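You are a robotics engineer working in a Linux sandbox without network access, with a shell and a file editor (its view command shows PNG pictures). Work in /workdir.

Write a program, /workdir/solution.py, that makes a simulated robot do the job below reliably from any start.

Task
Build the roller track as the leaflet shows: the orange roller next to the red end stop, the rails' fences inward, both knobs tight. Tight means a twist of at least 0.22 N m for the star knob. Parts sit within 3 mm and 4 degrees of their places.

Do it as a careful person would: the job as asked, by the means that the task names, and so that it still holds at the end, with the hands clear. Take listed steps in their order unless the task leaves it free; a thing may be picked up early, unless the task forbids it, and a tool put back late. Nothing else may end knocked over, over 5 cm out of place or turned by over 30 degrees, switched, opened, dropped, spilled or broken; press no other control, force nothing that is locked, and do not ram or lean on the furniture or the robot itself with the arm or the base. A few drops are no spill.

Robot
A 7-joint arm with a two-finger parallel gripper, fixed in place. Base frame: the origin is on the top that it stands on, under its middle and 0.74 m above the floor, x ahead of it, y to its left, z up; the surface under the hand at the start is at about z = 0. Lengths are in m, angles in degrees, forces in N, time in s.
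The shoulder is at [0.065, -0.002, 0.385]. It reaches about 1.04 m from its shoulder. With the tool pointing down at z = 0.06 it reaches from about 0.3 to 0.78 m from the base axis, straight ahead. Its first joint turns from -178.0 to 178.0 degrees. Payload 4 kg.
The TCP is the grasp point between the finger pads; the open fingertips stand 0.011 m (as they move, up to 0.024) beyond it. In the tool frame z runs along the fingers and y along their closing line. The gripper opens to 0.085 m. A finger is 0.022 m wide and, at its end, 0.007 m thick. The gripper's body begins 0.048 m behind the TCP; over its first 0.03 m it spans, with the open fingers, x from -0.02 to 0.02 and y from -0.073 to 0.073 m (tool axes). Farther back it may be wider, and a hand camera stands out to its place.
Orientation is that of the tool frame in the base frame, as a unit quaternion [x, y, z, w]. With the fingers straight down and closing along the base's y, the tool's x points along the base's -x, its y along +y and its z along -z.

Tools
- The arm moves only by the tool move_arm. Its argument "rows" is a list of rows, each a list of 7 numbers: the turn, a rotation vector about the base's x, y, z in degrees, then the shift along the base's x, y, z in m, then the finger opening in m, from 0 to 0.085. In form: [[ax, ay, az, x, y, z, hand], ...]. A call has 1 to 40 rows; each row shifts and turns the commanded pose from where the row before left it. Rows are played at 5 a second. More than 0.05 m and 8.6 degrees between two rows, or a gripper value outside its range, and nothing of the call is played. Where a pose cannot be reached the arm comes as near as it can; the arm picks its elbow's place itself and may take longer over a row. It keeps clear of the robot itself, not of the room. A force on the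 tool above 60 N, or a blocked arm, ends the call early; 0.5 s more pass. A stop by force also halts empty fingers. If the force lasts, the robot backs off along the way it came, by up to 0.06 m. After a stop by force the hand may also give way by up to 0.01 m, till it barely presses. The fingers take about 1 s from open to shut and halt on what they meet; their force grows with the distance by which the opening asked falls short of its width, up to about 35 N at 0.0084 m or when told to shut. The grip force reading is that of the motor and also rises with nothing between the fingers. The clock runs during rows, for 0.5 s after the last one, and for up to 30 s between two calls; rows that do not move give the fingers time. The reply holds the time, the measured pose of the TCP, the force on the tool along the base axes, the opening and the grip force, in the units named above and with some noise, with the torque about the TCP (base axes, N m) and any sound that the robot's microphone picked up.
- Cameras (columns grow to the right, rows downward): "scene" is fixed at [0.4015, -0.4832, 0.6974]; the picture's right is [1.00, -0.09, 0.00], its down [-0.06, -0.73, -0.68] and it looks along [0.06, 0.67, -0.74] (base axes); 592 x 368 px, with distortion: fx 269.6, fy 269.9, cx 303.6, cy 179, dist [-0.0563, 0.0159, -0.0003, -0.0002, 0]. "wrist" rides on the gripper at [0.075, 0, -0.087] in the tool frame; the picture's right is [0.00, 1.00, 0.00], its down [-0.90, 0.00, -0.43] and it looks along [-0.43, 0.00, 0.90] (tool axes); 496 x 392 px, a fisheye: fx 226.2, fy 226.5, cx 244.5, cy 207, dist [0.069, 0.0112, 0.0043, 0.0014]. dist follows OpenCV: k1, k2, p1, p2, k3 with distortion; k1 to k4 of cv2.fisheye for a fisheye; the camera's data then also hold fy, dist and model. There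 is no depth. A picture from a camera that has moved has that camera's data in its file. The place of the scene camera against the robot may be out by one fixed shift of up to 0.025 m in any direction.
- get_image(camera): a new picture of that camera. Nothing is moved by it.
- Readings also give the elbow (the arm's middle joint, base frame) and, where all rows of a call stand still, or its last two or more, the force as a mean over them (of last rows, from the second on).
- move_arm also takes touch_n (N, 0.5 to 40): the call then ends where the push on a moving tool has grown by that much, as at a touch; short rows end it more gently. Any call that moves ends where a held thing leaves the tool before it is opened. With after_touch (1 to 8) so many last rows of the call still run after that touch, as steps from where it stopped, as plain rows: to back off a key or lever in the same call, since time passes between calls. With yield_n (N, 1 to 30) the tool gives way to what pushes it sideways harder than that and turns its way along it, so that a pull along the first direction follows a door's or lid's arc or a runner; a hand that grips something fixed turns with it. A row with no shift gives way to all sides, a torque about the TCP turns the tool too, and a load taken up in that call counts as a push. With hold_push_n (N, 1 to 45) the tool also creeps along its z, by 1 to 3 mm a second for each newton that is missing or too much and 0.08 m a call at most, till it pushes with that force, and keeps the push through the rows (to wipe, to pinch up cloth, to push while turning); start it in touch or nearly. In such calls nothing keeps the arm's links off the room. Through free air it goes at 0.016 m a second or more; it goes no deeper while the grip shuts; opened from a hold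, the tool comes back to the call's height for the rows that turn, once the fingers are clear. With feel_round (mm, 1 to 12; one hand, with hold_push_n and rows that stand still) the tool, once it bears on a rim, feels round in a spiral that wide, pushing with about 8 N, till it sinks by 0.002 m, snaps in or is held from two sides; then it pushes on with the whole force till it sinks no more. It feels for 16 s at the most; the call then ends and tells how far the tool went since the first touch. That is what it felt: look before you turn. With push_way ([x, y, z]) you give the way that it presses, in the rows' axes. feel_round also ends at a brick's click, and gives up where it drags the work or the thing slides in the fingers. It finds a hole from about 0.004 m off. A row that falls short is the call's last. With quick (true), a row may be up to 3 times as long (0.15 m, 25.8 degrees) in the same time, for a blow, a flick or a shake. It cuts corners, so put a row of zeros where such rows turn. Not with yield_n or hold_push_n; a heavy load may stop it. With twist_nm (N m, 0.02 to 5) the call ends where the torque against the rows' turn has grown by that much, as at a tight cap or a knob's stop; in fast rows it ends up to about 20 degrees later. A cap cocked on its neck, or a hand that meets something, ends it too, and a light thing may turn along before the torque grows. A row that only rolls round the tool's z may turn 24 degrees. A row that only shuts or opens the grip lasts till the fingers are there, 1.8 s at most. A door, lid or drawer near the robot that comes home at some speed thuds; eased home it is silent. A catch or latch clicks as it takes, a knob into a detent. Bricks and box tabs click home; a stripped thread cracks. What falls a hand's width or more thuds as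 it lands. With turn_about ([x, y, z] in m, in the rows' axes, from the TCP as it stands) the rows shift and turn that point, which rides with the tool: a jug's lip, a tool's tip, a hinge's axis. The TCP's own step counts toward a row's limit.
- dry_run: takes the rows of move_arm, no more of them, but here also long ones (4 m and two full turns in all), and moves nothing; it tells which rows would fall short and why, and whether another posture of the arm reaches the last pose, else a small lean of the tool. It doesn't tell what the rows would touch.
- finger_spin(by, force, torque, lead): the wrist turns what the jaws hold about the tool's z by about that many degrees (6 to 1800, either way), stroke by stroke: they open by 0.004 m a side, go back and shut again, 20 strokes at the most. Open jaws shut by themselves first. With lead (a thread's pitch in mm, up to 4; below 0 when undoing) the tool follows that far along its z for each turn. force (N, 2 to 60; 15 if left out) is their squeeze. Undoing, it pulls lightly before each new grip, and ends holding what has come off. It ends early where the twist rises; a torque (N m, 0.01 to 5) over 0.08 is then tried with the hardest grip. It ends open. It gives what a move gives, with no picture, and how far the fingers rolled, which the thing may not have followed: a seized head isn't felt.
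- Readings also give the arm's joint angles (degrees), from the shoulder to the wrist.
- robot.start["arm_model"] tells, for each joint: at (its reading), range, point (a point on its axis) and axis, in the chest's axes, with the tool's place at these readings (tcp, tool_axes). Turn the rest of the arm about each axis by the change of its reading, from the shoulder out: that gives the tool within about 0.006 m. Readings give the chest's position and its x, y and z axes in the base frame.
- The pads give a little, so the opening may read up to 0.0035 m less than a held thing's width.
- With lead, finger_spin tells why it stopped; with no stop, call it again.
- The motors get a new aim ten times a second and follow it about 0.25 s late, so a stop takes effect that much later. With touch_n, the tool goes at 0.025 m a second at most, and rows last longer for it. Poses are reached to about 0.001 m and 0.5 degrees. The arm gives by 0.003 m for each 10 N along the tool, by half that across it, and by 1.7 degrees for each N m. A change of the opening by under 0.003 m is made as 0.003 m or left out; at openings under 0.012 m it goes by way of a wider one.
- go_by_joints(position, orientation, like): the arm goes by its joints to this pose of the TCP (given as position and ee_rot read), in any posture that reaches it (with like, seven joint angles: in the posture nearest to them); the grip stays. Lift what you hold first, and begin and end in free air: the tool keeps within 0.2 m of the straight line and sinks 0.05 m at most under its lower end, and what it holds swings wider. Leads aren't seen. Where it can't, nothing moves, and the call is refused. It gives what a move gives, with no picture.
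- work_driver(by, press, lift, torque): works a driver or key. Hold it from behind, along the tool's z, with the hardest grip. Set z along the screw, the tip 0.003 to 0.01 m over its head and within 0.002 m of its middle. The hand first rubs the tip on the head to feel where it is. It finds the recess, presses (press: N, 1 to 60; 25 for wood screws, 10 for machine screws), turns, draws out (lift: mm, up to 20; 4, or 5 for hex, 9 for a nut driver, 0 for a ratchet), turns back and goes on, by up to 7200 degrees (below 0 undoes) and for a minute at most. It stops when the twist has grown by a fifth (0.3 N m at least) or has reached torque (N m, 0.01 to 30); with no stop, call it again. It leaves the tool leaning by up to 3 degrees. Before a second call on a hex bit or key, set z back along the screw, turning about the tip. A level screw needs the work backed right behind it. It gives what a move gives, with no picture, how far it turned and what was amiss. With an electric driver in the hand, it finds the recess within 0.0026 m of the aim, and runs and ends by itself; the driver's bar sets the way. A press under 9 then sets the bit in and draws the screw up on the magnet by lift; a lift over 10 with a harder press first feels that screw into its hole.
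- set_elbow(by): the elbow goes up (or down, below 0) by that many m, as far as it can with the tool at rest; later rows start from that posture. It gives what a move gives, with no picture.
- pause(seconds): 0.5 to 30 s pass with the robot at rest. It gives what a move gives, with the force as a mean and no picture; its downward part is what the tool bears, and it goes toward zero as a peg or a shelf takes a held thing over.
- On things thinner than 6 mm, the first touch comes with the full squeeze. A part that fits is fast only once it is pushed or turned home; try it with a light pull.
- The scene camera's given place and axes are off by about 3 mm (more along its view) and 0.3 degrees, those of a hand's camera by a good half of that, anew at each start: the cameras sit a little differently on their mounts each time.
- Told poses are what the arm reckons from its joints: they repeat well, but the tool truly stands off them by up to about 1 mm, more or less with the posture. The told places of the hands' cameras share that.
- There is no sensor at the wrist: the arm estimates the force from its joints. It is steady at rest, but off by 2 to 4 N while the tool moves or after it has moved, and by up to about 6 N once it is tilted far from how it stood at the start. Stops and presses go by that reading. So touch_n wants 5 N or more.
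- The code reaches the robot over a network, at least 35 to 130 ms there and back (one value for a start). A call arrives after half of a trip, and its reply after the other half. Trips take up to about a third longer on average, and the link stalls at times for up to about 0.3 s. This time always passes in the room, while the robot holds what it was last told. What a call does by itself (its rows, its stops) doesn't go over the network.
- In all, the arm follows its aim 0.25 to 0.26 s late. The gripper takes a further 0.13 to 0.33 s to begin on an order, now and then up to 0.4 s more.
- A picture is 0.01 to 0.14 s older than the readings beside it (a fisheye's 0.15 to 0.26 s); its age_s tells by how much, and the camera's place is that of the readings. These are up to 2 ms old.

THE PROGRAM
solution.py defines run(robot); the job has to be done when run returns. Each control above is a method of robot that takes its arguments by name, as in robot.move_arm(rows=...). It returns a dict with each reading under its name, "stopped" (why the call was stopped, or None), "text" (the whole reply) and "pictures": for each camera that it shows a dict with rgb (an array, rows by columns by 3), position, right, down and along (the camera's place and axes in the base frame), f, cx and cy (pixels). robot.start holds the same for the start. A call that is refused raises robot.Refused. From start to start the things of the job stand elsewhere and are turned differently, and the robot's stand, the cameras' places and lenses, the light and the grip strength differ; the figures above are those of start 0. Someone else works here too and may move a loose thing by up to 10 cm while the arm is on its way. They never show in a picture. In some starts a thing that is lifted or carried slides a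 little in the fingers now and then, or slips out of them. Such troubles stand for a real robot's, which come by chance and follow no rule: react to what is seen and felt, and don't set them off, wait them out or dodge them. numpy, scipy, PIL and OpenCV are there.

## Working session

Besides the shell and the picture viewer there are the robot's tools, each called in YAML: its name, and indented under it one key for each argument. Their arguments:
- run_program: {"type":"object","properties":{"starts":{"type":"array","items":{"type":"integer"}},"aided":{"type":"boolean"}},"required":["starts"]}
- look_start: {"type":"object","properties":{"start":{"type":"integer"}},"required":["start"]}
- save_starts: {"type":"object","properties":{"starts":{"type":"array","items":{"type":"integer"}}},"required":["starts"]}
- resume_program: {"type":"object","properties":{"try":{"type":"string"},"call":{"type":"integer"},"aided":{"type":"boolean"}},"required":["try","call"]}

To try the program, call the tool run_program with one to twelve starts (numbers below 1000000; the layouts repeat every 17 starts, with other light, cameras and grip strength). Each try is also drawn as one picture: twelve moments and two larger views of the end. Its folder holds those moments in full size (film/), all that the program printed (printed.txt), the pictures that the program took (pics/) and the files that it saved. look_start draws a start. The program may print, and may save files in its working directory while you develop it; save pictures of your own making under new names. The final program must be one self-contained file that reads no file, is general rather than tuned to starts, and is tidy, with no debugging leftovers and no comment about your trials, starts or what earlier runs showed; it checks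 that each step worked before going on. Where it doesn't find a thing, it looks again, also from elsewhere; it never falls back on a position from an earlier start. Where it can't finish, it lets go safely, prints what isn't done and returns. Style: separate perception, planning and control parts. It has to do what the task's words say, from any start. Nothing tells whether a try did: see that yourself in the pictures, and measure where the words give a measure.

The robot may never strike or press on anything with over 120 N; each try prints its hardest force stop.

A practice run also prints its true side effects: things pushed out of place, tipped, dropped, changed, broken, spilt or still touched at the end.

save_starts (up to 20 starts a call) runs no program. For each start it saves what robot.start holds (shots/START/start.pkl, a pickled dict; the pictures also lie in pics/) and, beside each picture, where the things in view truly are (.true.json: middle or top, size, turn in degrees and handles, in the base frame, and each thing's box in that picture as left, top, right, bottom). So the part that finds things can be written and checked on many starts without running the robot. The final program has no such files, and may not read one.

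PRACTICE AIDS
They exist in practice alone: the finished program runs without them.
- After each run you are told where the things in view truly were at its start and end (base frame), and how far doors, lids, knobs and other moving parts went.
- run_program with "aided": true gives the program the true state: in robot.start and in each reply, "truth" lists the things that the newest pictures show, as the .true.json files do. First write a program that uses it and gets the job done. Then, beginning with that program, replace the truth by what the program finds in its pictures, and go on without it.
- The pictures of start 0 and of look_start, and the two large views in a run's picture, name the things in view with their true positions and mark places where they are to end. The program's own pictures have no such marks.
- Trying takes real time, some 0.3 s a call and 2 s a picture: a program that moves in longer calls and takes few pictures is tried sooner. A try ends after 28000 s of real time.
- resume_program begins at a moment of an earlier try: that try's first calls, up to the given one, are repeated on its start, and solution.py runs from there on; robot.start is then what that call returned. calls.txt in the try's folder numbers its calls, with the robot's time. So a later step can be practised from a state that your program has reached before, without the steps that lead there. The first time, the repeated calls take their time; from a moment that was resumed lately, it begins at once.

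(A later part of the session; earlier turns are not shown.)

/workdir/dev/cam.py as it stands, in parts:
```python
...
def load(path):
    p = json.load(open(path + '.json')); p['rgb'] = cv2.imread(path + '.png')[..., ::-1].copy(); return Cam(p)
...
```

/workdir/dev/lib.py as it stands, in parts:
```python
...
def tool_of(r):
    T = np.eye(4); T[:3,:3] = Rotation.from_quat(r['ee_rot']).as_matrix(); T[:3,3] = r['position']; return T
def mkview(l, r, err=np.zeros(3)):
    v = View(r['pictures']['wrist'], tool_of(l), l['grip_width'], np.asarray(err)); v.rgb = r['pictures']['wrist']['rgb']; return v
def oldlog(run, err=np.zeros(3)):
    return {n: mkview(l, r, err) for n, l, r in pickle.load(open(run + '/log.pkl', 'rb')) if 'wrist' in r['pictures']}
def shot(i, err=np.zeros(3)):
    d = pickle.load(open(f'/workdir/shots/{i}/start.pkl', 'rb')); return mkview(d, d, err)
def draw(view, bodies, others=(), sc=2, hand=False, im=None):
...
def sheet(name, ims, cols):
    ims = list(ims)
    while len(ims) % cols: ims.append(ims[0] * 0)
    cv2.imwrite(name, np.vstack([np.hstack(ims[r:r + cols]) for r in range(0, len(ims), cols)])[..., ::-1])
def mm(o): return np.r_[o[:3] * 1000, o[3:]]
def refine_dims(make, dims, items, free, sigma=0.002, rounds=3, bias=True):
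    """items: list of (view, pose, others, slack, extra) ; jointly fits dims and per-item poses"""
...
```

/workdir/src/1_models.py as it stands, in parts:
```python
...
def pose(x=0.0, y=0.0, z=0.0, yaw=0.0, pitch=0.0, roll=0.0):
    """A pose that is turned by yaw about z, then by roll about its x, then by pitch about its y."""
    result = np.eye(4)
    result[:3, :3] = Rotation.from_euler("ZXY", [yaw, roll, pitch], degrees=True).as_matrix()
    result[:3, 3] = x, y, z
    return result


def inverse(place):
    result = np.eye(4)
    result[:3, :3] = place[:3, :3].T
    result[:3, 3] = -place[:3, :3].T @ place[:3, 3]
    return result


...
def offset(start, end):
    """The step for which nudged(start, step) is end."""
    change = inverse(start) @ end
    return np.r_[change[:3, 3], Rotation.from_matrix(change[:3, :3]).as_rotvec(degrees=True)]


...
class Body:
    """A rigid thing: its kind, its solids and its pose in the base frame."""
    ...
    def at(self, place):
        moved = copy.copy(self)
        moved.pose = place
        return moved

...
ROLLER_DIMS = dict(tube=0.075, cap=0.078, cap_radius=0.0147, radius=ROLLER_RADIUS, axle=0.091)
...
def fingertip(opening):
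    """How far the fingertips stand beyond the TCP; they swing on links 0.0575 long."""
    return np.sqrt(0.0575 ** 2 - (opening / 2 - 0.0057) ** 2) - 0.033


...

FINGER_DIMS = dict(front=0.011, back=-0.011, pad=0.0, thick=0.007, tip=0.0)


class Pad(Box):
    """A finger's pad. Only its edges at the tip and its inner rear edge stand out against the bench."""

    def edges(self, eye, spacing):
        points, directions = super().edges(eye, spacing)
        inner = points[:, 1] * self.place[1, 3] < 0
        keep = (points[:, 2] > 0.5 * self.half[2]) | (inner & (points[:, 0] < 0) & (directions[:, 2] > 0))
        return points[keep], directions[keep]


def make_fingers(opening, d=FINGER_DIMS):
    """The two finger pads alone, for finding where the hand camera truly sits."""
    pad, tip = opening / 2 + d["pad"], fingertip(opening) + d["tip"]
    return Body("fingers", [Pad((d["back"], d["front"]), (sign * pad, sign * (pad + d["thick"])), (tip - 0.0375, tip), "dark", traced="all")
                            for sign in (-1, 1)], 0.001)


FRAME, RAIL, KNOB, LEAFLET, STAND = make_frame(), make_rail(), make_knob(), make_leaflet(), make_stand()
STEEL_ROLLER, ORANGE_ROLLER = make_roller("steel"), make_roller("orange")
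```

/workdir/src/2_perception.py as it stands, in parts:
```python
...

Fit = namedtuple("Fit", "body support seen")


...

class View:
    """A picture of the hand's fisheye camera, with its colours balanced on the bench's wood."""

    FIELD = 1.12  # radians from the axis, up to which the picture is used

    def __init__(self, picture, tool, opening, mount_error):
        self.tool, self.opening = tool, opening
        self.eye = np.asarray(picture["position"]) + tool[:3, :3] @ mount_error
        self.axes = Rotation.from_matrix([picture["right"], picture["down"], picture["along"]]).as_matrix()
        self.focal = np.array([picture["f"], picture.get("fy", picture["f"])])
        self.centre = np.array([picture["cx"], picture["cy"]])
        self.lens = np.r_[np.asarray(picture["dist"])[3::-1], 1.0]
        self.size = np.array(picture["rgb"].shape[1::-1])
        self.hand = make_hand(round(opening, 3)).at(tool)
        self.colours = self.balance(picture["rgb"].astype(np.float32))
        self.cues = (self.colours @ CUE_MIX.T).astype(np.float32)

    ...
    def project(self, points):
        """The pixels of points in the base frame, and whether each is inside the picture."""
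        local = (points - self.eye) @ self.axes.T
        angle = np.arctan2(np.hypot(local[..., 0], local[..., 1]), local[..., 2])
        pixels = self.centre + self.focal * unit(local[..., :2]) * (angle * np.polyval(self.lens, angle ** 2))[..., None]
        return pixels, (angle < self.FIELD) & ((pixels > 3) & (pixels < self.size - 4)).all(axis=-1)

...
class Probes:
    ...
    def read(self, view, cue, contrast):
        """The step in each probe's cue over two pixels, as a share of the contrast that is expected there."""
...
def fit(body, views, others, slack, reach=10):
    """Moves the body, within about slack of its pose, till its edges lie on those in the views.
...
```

View /workdir/m1.png

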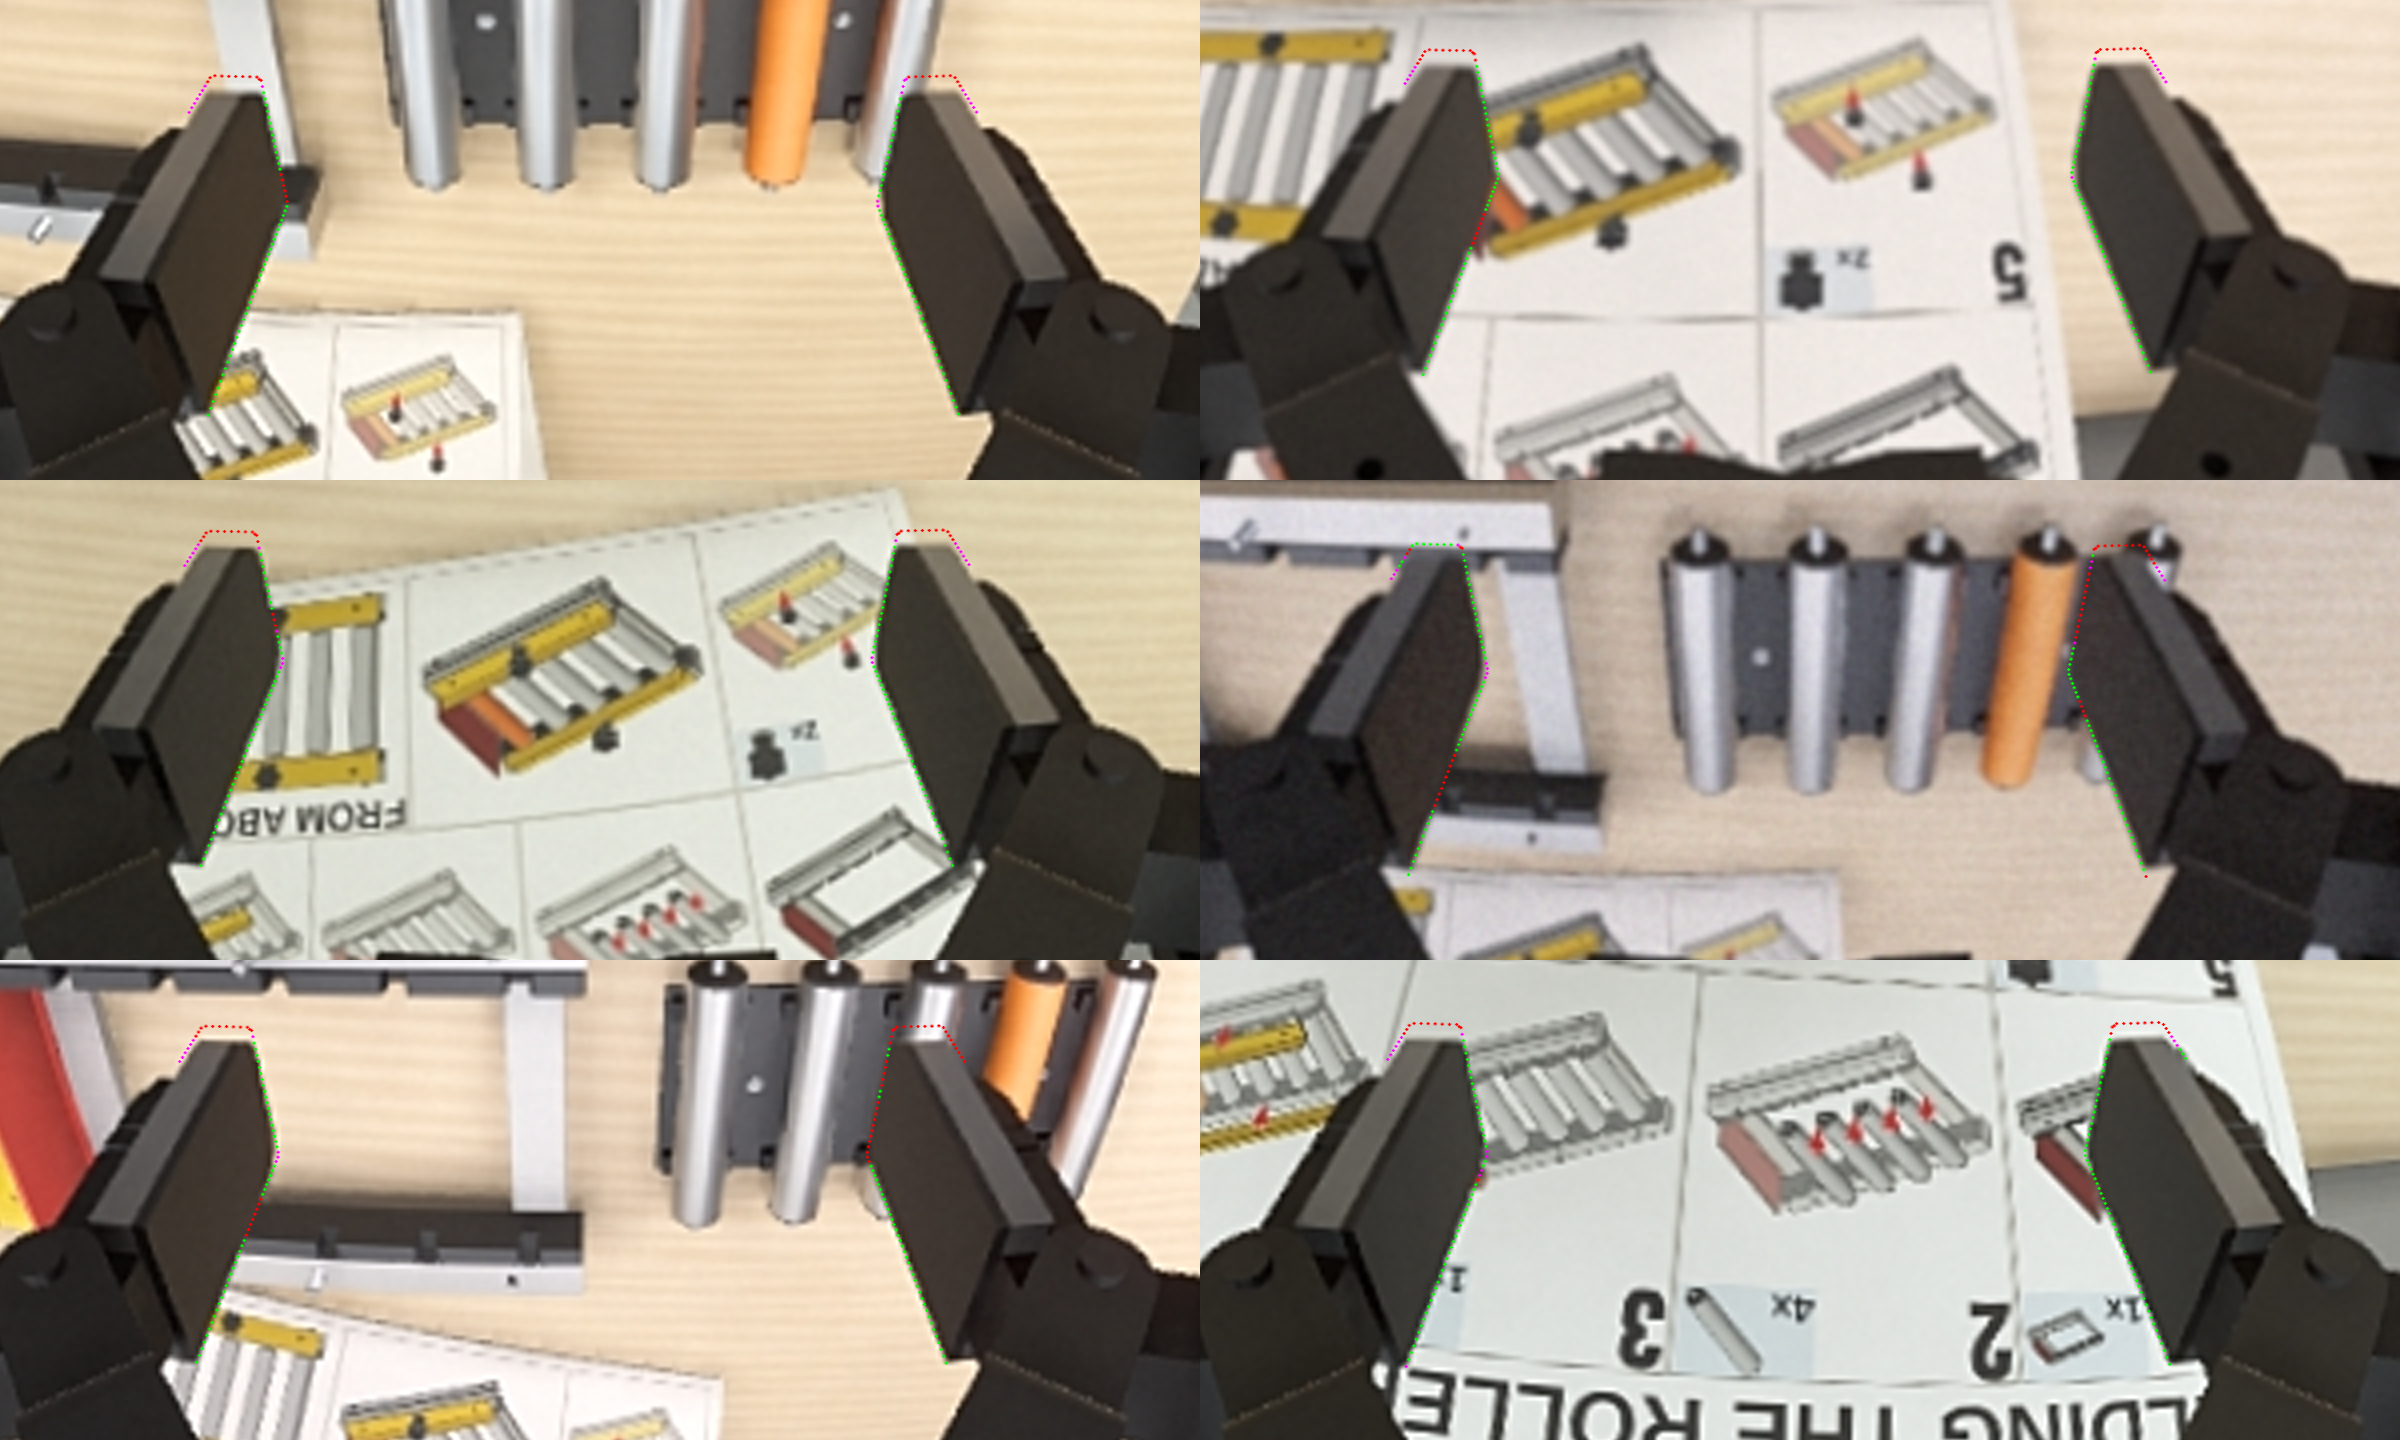

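```bash
cd /workdir; cat > dev/t8.py <<'E'
exec(open('dev/lib.py').read())
V=oldlog('runs/003_start0')
for n,v in V.items():
    C=np.eye(4); C[:3,:3]=v.axes.T; C[:3,3]=v.eye
    M=inverse(v.tool)@C
    print(n,M[:3,3]*1000, Rotation.from_matrix(M[:3,:3]).as_euler('ZYX',degrees=True))
ims=[cv2.resize(V[n].rgb[235:330,130:185],None,fx=6,fy=6,interpolation=cv2.INTER_NEAREST) for n in 'aginqrs']
sheet('m1.png',ims,7)
E
python dev/t8.py
```

```text
a [ 75.22   0.34 -87.4 ] [ 89.98   0.14 -25.42]
b [ 75.5  -0.2 -87.3] [ 89.96  -0.15 -25.39]
c [ 75.53  -0.15 -87.55] [ 89.93  -0.11 -25.4 ]
d [ 75.43   0.15 -87.35] [ 89.9   -0.05 -25.37]
e [ 75.63   0.15 -87.15] [ 89.95  -0.06 -25.4 ]
f [ 75.7    0.13 -87.4 ] [ 89.91  -0.13 -25.45]
g [ 75.13   0.48 -87.12] [ 89.96   0.11 -25.53]
h [ 74.82   0.37 -87.2 ] [ 89.95   0.06 -25.37]
i [ 74.63   0.51 -87.39] [ 89.94   0.11 -25.43]
j [ 74.9    0.16 -87.19] [ 89.94   0.   -25.51]
k [ 75.08  -0.59 -87.51] [ 89.96  -0.1  -25.55]
l [ 74.8   -0.35 -87.4 ] [ 89.91  -0.13 -25.55]
m [ 75.5    0.12 -87.2 ] [ 89.85  -0.09 -25.39]
n [ 75.12   0.54 -87.  ] [ 89.99   0.17 -25.45]
o [ 75.45   0.05 -87.2 ] [ 89.94  -0.15 -25.4 ]
p [ 75.43   0.   -87.55] [ 90.02  -0.05 -25.36]
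q [ 74.85  -0.41 -87.51] [ 89.97  -0.08 -25.48]
r [ 75.35  -0.15 -87.2 ] [ 89.89  -0.06 -25.45]
s [ 75.38   0.23 -87.59] [ 89.93  -0.04 -25.42]
base [ 75.3    0.32 -87.5 ] [ 90.    -0.05 -25.36]
g32 [ 75.17  -0.51 -87.19] [ 89.94  -0.1  -25.56]
g0 [ 75.75   0.2  -87.1 ] [ 89.99  -0.07 -25.4 ]
```

View /workdir/m1.png

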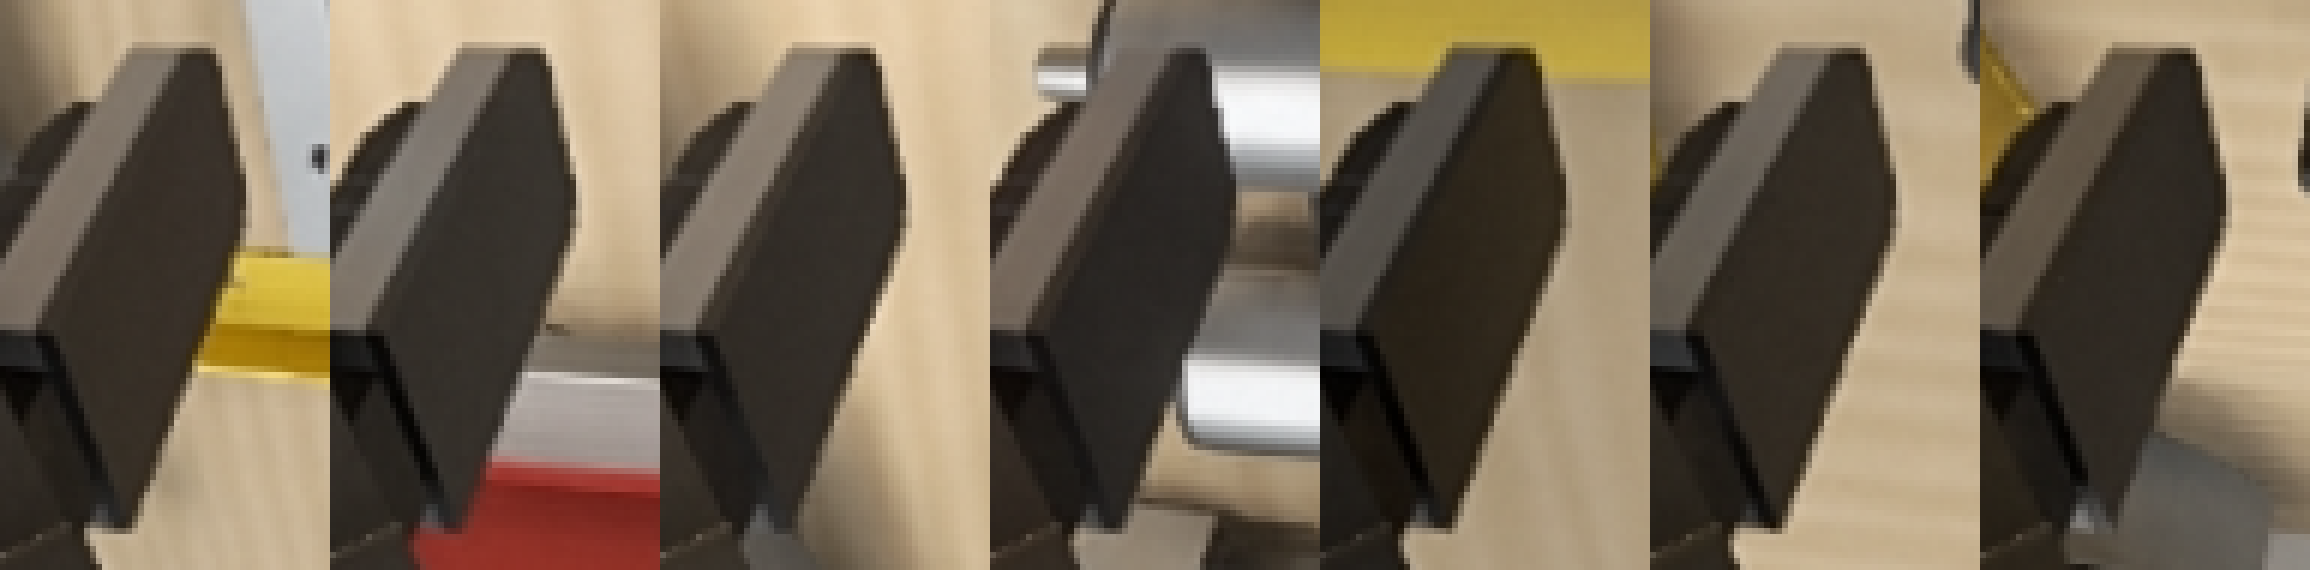

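```bash
cd /workdir; cat > dev/t8.py <<'E'
exec(open('dev/lib.py').read())
R=[]
for i in range(57):
    v=shot(i)
    C=np.eye(4); C[:3,:3]=v.axes.T; C[:3,3]=v.eye
    M=inverse(v.tool)@C
    R.append(np.r_[M[:3,3]*1000, Rotation.from_matrix(M[:3,:3]).as_euler('ZYX',degrees=True),v.focal,v.centre])
print(np.mean(R,0),np.std(R,0))
L=pickle.load(open('runs/003_start0/log.pkl','rb'))
print(L[3][1]); print({k:v for k,v in L[3][2].items() if k!='pictures'})
print({k:v for k,v in L[3][2]['pictures']['wrist'].items() if k!='rgb'})
E
python dev/t8.py
```

```text
[ 75.06   0.08 -87.27  90.     0.   -25.48 226.2  226.5  244.5  207.  ] [0.4  0.39 0.13 0.05 0.07 0.07 0.   0.   0.   0.  ]
{'stopped': None, 'text': 'time: 14.2\nposition: [0.3597, 0.2805, 0.1105]\nee_rot: [1.0, 0.001, -0.001, 0.0]\nforce: [0.7, 1.9, -0.2]\nmean force: [0.64, 1.88, -0.27]\nft_torque: [-0.37, 0.04, -0.01]\ngrip_width: 0.0853\ngrip_force: 0.1\njoint angles: [60.2, 42.6, 25.1, 114.3, -34.5, 30.6, -10.5]\nelbow: [0.208, 0.2461, 0.6932]\nchest position: [-0.0001, 0.0001, 0.3847]\nchest axes: [[1.0, 0.0, 0.0], [0.0, 1.0, 0.0], [0.0, 0.0, 1.0]]', 'time': 14.2, 'position': [0.3597, 0.2805, 0.1105], 'ee_rot': [1.0, 0.001, -0.001, 0.0], 'force': [0.7, 1.9, -0.2], 'mean force': [0.64, 1.88, -0.27], 'ft_torque': [-0.37, 0.04, -0.01], 'grip_width': 0.0853, 'grip_force': 0.1, 'joint angles': [60.2, 42.6, 25.1, 114.3, -34.5, 30.6, -10.5], 'elbow': [0.208, 0.2461, 0.6932], 'chest position': [-0.0001, 0.0001, 0.3847], 'chest axes': [[1.0, 0.0, 0.0], [0.0, 1.0, 0.0], [0.0, 0.0, 1.0]], 'pictures': {}}
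{'stopped': None, 'text': 'taken', 'taken': ''}
{'position': array([0.44, 0.28, 0.2 ]), 'right': array([ 0., -1., -0.]), 'down': array([-0.9 , -0.  ,  0.43]), 'along': array([-0.43, -0.  , -0.9 ]), 'f': 226.2, 'cx': 244.5, 'cy': 207.0, 'fy': 226.5, 'dist': array([0.07, 0.01, 0.  , 0.  ]), 'model': 'fisheye', 'age_s': 0.234}
```

```bash
cd /workdir; python - <<'E'
s=open('src/2_perception.py').read()
old=s[s.index('class View:'):s.index('        self.focal = ')]
new='''def camera_pose(picture):
    """The camera's pose as it is told: x to the picture's right, y down it, z along the view."""
    result = pose(*picture["position"])
    result[:3, :3] = Rotation.from_matrix([picture["right"], picture["down"], picture["along"]]).as_matrix().T
    return result


class View:
    """A picture of the hand's fisheye camera, with its colours balanced on the bench's wood."""

    FIELD = 1.12  # radians from the axis, up to which the picture is used

    def __init__(self, picture, opening, mount):
        told = camera_pose(picture)
        self.tool, self.opening = told @ inverse(mount.told), opening
        self.eye, self.axes = told[:3, 3] + self.tool[:3, :3] @ mount.error, told[:3, :3].T
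'''
s=s.replace(old,new)
s=s.replace('Fit = namedtuple("Fit", "body support seen")','Fit = namedtuple("Fit", "body support seen")\nMount = namedtuple("Mount", "told error")  # the camera\'s told pose in the tool frame, and how far off that it truly is')
open('src/2_perception.py','w').write(s)
s=open('dev/lib.py').read()
s=s.replace("v = View(r['pictures']['wrist'], tool_of(l), l['grip_width'], np.asarray(err))","v = View(r['pictures']['wrist'], l['grip_width'], Mount(M0, np.asarray(err)))")
s=s.replace("def mkview","M0 = np.eye(4); M0[:3,3] = .07506, 0, -.08727; M0[:3,:3] = Rotation.from_euler('ZYX', [90, 0, -25.48], degrees=True).as_matrix()\ndef mkview")
open('dev/lib.py','w').write(s)
s=open('src/1_models.py').read()
s=s.replace('''        keep = (points[:, 2] > 0.5 * self.half[2]) | (inner & (points[:, 0] < 0) & (directions[:, 2] > 0))
''','''        rear = inner & (points[:, 0] < 0) & (directions[:, 2] > 0)
        square = (np.abs(points[:, 0]) < self.half[0] - 0.003) | (points[:, 2] < self.half[2] - 0.003) | (directions[:, 1] > 0)
        keep = ((points[:, 2] == self.half[2]) | rear) & square
''')
s=s.replace("FINGER_DIMS = dict(front=0.011,","FINGER_DIMS = dict(front=0.008,")
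open('src/1_models.py','w').write(s)
E
cat > dev/t7.py <<'E'
exec(open('dev/lib.py').read())
S=[.002,.002,.002,.01,.01,.01]
shots=[shot(i) for i in range(57)]
d=FINGER_DIMS
for it in range(3):
    items=[];E=[];ims=[]
    for i,v in enumerate(shots):
        b=make_fingers(0.085,d).at(v.tool); r=fit(b,[v],[],S,reach=12); e=mm(offset(b.pose,r.body.pose))[:3]
        if r.support>0.7: E.append(np.r_[e,r.support]); items.append((v,r.body.pose,[],S,(0.085,)))
        if i<6: ims.append(draw(v,[r.body],sc=4)[880:1360,400:1600])
    print(np.mean(E,0),np.std(E,0),len(E))
    d,_=refine_dims(make_fingers,d,items,['front'],rounds=2)
sheet('m1.png',ims,2)
V=oldlog('runs/003_start0')
for n,v in V.items():
    b=make_fingers(0.085 if v.opening>0.084 else v.opening,d).at(v.tool); r=fit(b,[v],[],S,reach=12); print(n,v.opening,mm(offset(b.pose,r.body.pose))[:3],round(r.support,2),r.seen)
E
python dev/t7.py
```

```text
Traceback (most recent call last):
  File "/workdir/dev/t7.py", line 3, in <module>
    shots=[shot(i) for i in range(57)]
           ~~~~^^^
  File "<string>", line 12, in shot
  File "<string>", line 8, in mkview
  File "/workdir/src/2_perception.py", line 67, in __init__
    self.hand = make_hand(round(opening, 3)).at(tool)
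                                                ^^^^
NameError: name 'tool' is not defined. Did you mean: 'self.tool'?
```

```bash
cd /workdir; sed -i 's/make_hand(round(opening, 3)).at(tool)/make_hand(round(opening, 3)).at(self.tool)/' src/2_perception.py; python dev/t7.py
```

```text
[ 1.   -0.26 -0.47  0.95] [1.52 1.05 1.49 0.05] 56
front=8.34(0.04)
[ 0.94 -0.26 -0.67  0.95] [1.53 1.05 1.49 0.05] 56
front=8.36(0.04)
[ 0.94 -0.26 -0.68  0.95] [1.53 1.05 1.49 0.05] 56
front=8.37(0.04)
a 0.0853 [-0.41  0.39 -1.92] 1.0 112
b 0.0853 [-0.28  0.4  -1.99] 0.69 112
c 0.0853 [-0.42  0.36 -1.95] 0.73 112
d 0.0853 [-0.38  0.36 -1.97] 0.8 112
e 0.0853 [-0.42  0.4  -1.97] 0.85 112
f 0.0853 [-0.41  0.38 -1.95] 0.94 112
g 0.0853 [-0.42  0.39 -1.93] 0.96 112
h 0.0853 [-0.5   0.36  0.92] 0.52 112
i 0.0853 [-0.44  0.39 -1.93] 0.99 112
j 0.0853 [-0.42  0.42 -1.93] 0.71 112
k 0.0853 [-0.4   0.36 -2.02] 0.69 112
l 0.0853 [-0.39  0.38 -1.94] 0.94 112
m 0.0853 [-0.39  0.36 -2.01] 1.0 112
n 0.0853 [-0.46  0.38 -2.01] 0.88 112
o 0.0853 [-0.41  0.4  -1.95] 0.96 112
p 0.0853 [-0.41  0.39 -1.96] 1.0 112
q 0.0853 [-0.43  0.38 -1.91] 1.0 112
r 0.0853 [-0.4   0.39 -1.98] 1.0 112
s 0.0853 [-0.42  0.41 -1.96] 0.99 112
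base 0.0853 [-0.47  0.37 -1.93] 0.88 112
g32 0.0317 [-0.11  0.36 -1.97] 0.85 112
g0 0.0 [-0.94  0.   -0.57] 0.93 14
```

```bash
cd /workdir; python - <<'E'
s=open('src/1_models.py').read()
old=s[s.index('FINGER_DIMS = '):s.index('class Pad')]
s=s.replace(old,'')
old=s[s.index('def make_fingers'):s.index('FRAME, RAIL, KNOB, LEAFLET')]
s=s.replace(old,'''def make_fingers(opening):
    """The two finger pads alone, for finding where the hand camera truly sits."""
    pad, tip = opening / 2, fingertip(opening) - 0.0007
    return Body("fingers", [Pad((-0.0101, 0.0093), (sign * pad, sign * (pad + 0.007)), (tip - 0.0375, tip), "dark", traced="all")
                            for sign in (-1, 1)], 0.001)


''')
open('src/1_models.py','w').write(s)
E
cat > dev/t9.py <<'E'
exec(open('dev/lib.py').read())
V=oldlog('runs/003_start0'); v=V['a']
b=make_fingers(0.085).at(v.tool); r=fit(b,[v],[],[.002,.002,.002,.01,.01,.01],reach=12); e=-offset(b.pose,r.body.pose)[:3]; print(e*1000)
V=oldlog('runs/003_start0',e); W=oldlog('runs/004_start0',e); X=oldlog('runs/005_start0',e)
F=FRAME.at(pose(0.33,0.2,0,-90))
for n in 'abcdefghijkl':
    r=fit(F,[V[n]],[],[.003,.003,.002,.3,.3,1]); print(n,mm(offset(F.pose,r.body.pose)),round(r.support,2),r.seen)
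rollers=[(ORANGE_ROLLER if k==3 else STEEL_ROLLER).at(pose(.33,.413+.056*k,.019,0)) for k in range(5)]
ims=[];items=[]
S=[.003,.003,.001,.01,.3,1]
for n,v in [('m',V['m']),('n',V['n']),('pre',W['pre']),('grip',W['grip'])]:
    out=[]
    for k,b in enumerate(rollers):
        r=fit(b,[v],[o for o in rollers if o is not b],S,reach=5); print(n,k,mm(offset(b.pose,r.body.pose)),round(r.support,2),r.seen); out.append(r.body)
        if r.support>.5: items.append((v,r.body.pose,[o for o in rollers if o is not b],S,(b.kind.split()[0],)))
    ims.append(draw(v,out))
sheet('m1.png',ims,2)
d,cur=refine_dims(make_roller,ROLLER_DIMS,items,['tube','cap','cap_radius','radius'],rounds=4)
E
python dev/t9.py
```

```text
[ 1.31 -0.39  1.25]
a [-0.48  1.78  0.13  0.15  0.04 -0.08] 0.96 682
b [-0.35  1.9  -0.25 -0.   -0.09 -0.06] 0.91 676
c [-0.37  1.97 -0.36  0.22 -0.11 -0.04] 0.88 537
d [-0.03  1.5  -0.08  0.13 -0.17 -0.01] 0.92 506
e [-0.14  1.77 -0.64  0.15 -0.05 -0.1 ] 0.9 576
f [ 0.04  1.74 -0.14  0.12 -0.03 -0.05] 0.88 314
g [ 0.04  1.61 -1.03  0.27 -0.03 -0.07] 0.87 494
h [-0.05  1.75 -0.38  0.29 -0.   -0.06] 0.93 519
i [-0.35  1.86  0.17  0.39  0.04 -0.05] 0.86 494
j [ 0.08  1.52 -0.4   0.23  0.08 -0.04] 0.9 538
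k [-0.77  1.12  0.23  0.    0.11 -0.02] 0.92 468
l [-0.58  1.26  0.24 -0.08  0.17 -0.04] 0.85 469
m 0 [ 1.78  0.13 -0.07  0.    0.02 -0.06] 0.69 189
m 1 [ 1.69  0.32 -0.03 -0.   -0.03  0.03] 0.73 187
m 2 [ 1.62  0.41 -0.3   0.    0.    0.2 ] 0.57 158
m 3 [ 1.61  1.59 -0.39 -0.   -0.01  0.04] 0.87 139
m 4 [ 1.63  0.94 -0.32  0.   -0.05  0.05] 0.79 195
n 0 [ 1.68  0.05  0.43 -0.   -0.07 -0.57] 0.61 106
n 1 [ 1.53 -0.13 -0.34  0.   -0.02 -0.13] 0.4 113
n 2 [ 1.74  0.35  0.36  0.   -0.06 -0.18] 0.66 198
n 3 [ 1.75  0.44  0.17 -0.   -0.06  0.06] 0.84 190
n 4 [ 1.85  0.61  0.75 -0.   -0.02  0.08] 0.47 133
pre 0 [ 1.36  0.6  -0.16 -0.    0.16  0.08] 0.7 177
pre 1 [ 1.27  0.01 -0.15 -0.    0.04 -0.27] 0.55 110
pre 2 [ 1.31 -4.71 -0.52  0.    0.02 -0.38] 0.5 122
pre 3 [ 1.01  0.8   1.05  0.   -0.05  0.56] 0.64 144
pre 4 [ 1.15  1.21 -0.09 -0.   -0.02 -0.26] 0.95 60
grip 0 [ 1.45  0.56 -0.18 -0.    0.03  0.02] 0.72 113
grip 1 [ 1.44 -0.27 -0.26  0.    0.04  0.17] 0.52 101
grip 2 [ 1.41  0.72  0.17 -0.    0.03  0.02] 0.5 127
grip 3 [-0.57  2.54  0.1  -0.   -0.16  0.66] 0.48 107
grip 4 [ 1.47  1.07 -0.06 -0.   -0.01 -0.25] 0.93 43
tube=75.15(0.17) cap=77.92(0.18) cap_radius=14.57(0.09) radius=14.93(0.05)
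```

View /workdir/m1.png

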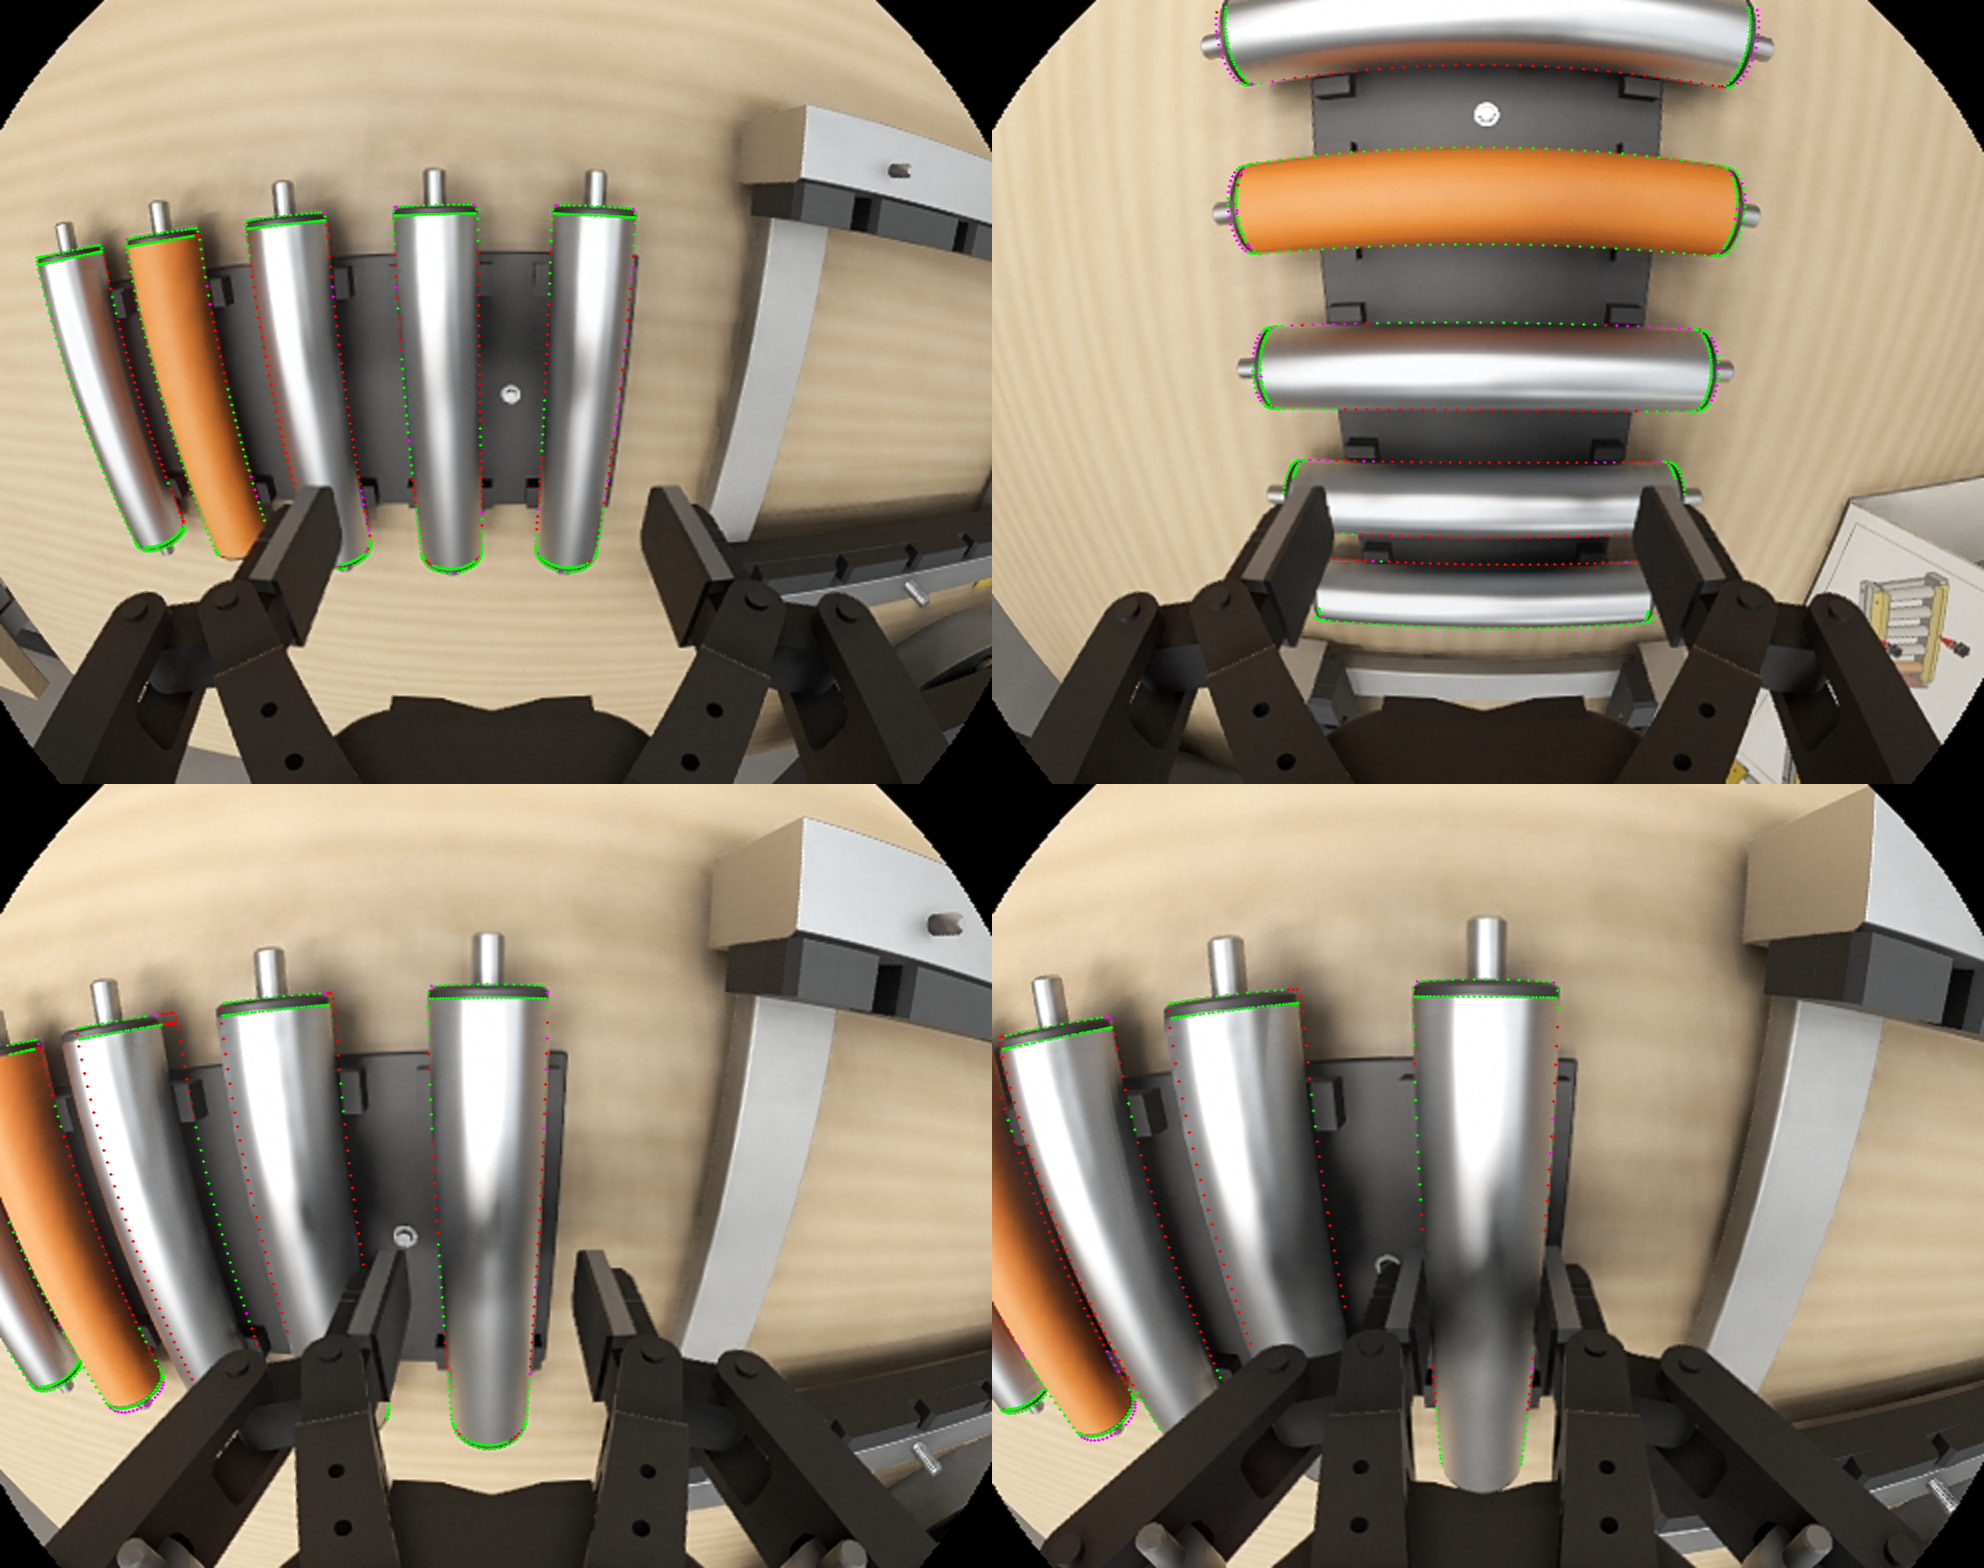

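```bash
cd /workdir; cat > dev/t10.py <<'E'
exec(open('dev/lib.py').read())
e=np.array([1.31,-.39,1.25])/1000
V=oldlog('runs/003_start0',e); W=oldlog('runs/004_start0',e); X=oldlog('runs/005_start0',e)
rails=[RAIL.at(pose(.2835,-.014,0,-3)@pose(y=.003)),RAIL.at(pose(.3915,-.123,0,0)@pose(y=.003))]
ims=[];items=[]
S=[.003,.003,.0005,.1,.1,1]
for n,v in [('o',V['o']),('p',V['p']),('q',V['q']),('rpre',W['rpre']),('r',V['r']),('rgrip',W['rgrip'])]:
    out=[]
    for k,b in enumerate(rails):
        r=fit(b,[v],[o for o in rails if o is not b],S,reach=5); print(n,k,mm(offset(b.pose,r.body.pose)),round(r.support,2),r.seen); out.append(r.body)
        if r.support>.5: items.append((v,r.body.pose,[o for o in rails if o is not b],S,()))
    ims.append(draw(v,out))
sheet('m1.png',ims[:4],2)
d,cur=refine_dims(make_rail,RAIL_DIMS,items,list(RAIL_DIMS),rounds=5)
knobs=[KNOB.at(pose(.4155,-.284,0,42)),KNOB.at(pose(.3325,-.224,0,-117))]
ims=[];items=[]
S=[.003,.003,.0005,.1,.1,5]
for n,v in [('q',V['q']),('r',V['r']),('s',V['s']),('kpre',W['kpre']),('kgrip',W['kgrip'])]:
    out=[]
    for k,b in enumerate(knobs):
        r=fit(b,[v],[],S,reach=5); print(n,k,mm(offset(b.pose,r.body.pose)),round(r.support,2),r.seen); out.append(r.body)
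        if r.support>.4: items.append((v,r.body.pose,[],S,()))
    im=draw(v,out,sc=6)
    for b in out:
        p,ok=v.project(b.position+[0,0,.025])
        if ok:
            p=(p*6).astype(int)+400; ims.append(np.pad(im,((400,400),(400,400),(0,0)))[p[1]-300:p[1]+300,p[0]-300:p[0]+300])
sheet('m2.png',ims[:9],3)
d,cur=refine_dims(make_knob,KNOB_DIMS,items,list(KNOB_DIMS),rounds=5)
E
python dev/t10.py
```

```text
o 0 [ 0.6   0.45 -0.58 -0.01  0.    0.04] 0.84 370
o 1 [ 0.25 -0.67 -0.48 -0.02 -0.01 -0.27] 0.93 283
p 0 [ 0.48 -0.12 -0.55 -0.02  0.02  0.27] 0.91 198
p 1 [-0.04 -0.98 -0.59 -0.04  0.01 -0.2 ] 0.92 240
q 0 [-0.06  0.5   0.12 -0.04  0.04  0.35] 0.99 144
q 1 [-0.33 -0.21 -0.18 -0.03 -0.01 -0.14] 0.9 278
rpre 0 [-0.2  -0.2  -0.48 -0.03  0.02  0.49] 0.86 111
rpre 1 [-0.05 -0.7  -0.27 -0.02  0.02 -0.24] 0.87 154
r 0 [-0.29 -0.38 -0.27  0.02 -0.    0.33] 0.9 139
r 1 [-1.49 -0.08 -0.83 -0.06 -0.   -0.16] 0.86 189
rgrip 0 [-0.44 -0.15 -0.58 -0.04  0.02  0.5 ] 0.88 102
rgrip 1 [-0.08 -0.01 -0.44 -0.02  0.01  0.21] 0.85 97
end=140.03(0.20) back=-22.28(0.10) face=-19.68(0.22) lip=15.21(0.10) top=24.99(0.23) big=4.05(0.11) small=2.53(0.08) span=109.52(0.18)
q 0 [-0.95  0.65  0.07  0.01 -0.   -1.51] 0.48 56
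q 1 [ 0.68  0.33  0.15 -0.    0.01 -0.29] 0.7 128
r 0 [-0.86 -0.11 -0.05 -0.01  0.    0.08] 0.99 87
r 1 [ 1.06  0.63 -0.03  0.03 -0.02 -0.85] 0.77 126
s 0 [-0.34 -0.61  0.54 -0.01 -0.01  0.11] 0.63 134
s 1 [ 0.97  0.57  0.17  0.01  0.   -0.86] 0.67 141
kpre 0 [-0.47 -0.94  0.36 -0.02 -0.01  0.09] 0.64 149
kpre 1 [ 0.91  0.35 -0.16  0.01 -0.01 -0.59] 0.73 137
kgrip 0 [ 0.23 -0.38  0.07 -0.01 -0.01  0.47] 0.57 95
kgrip 1 [ 1.68 -0.69  0.08  0.   -0.01  1.77] 0.77 52
radius=18.73(0.06) top=37.73(0.19) under=25.66(0.22) neck=8.63(0.10) washer=12.44(0.09) washer_top=1.06(0.22)
```

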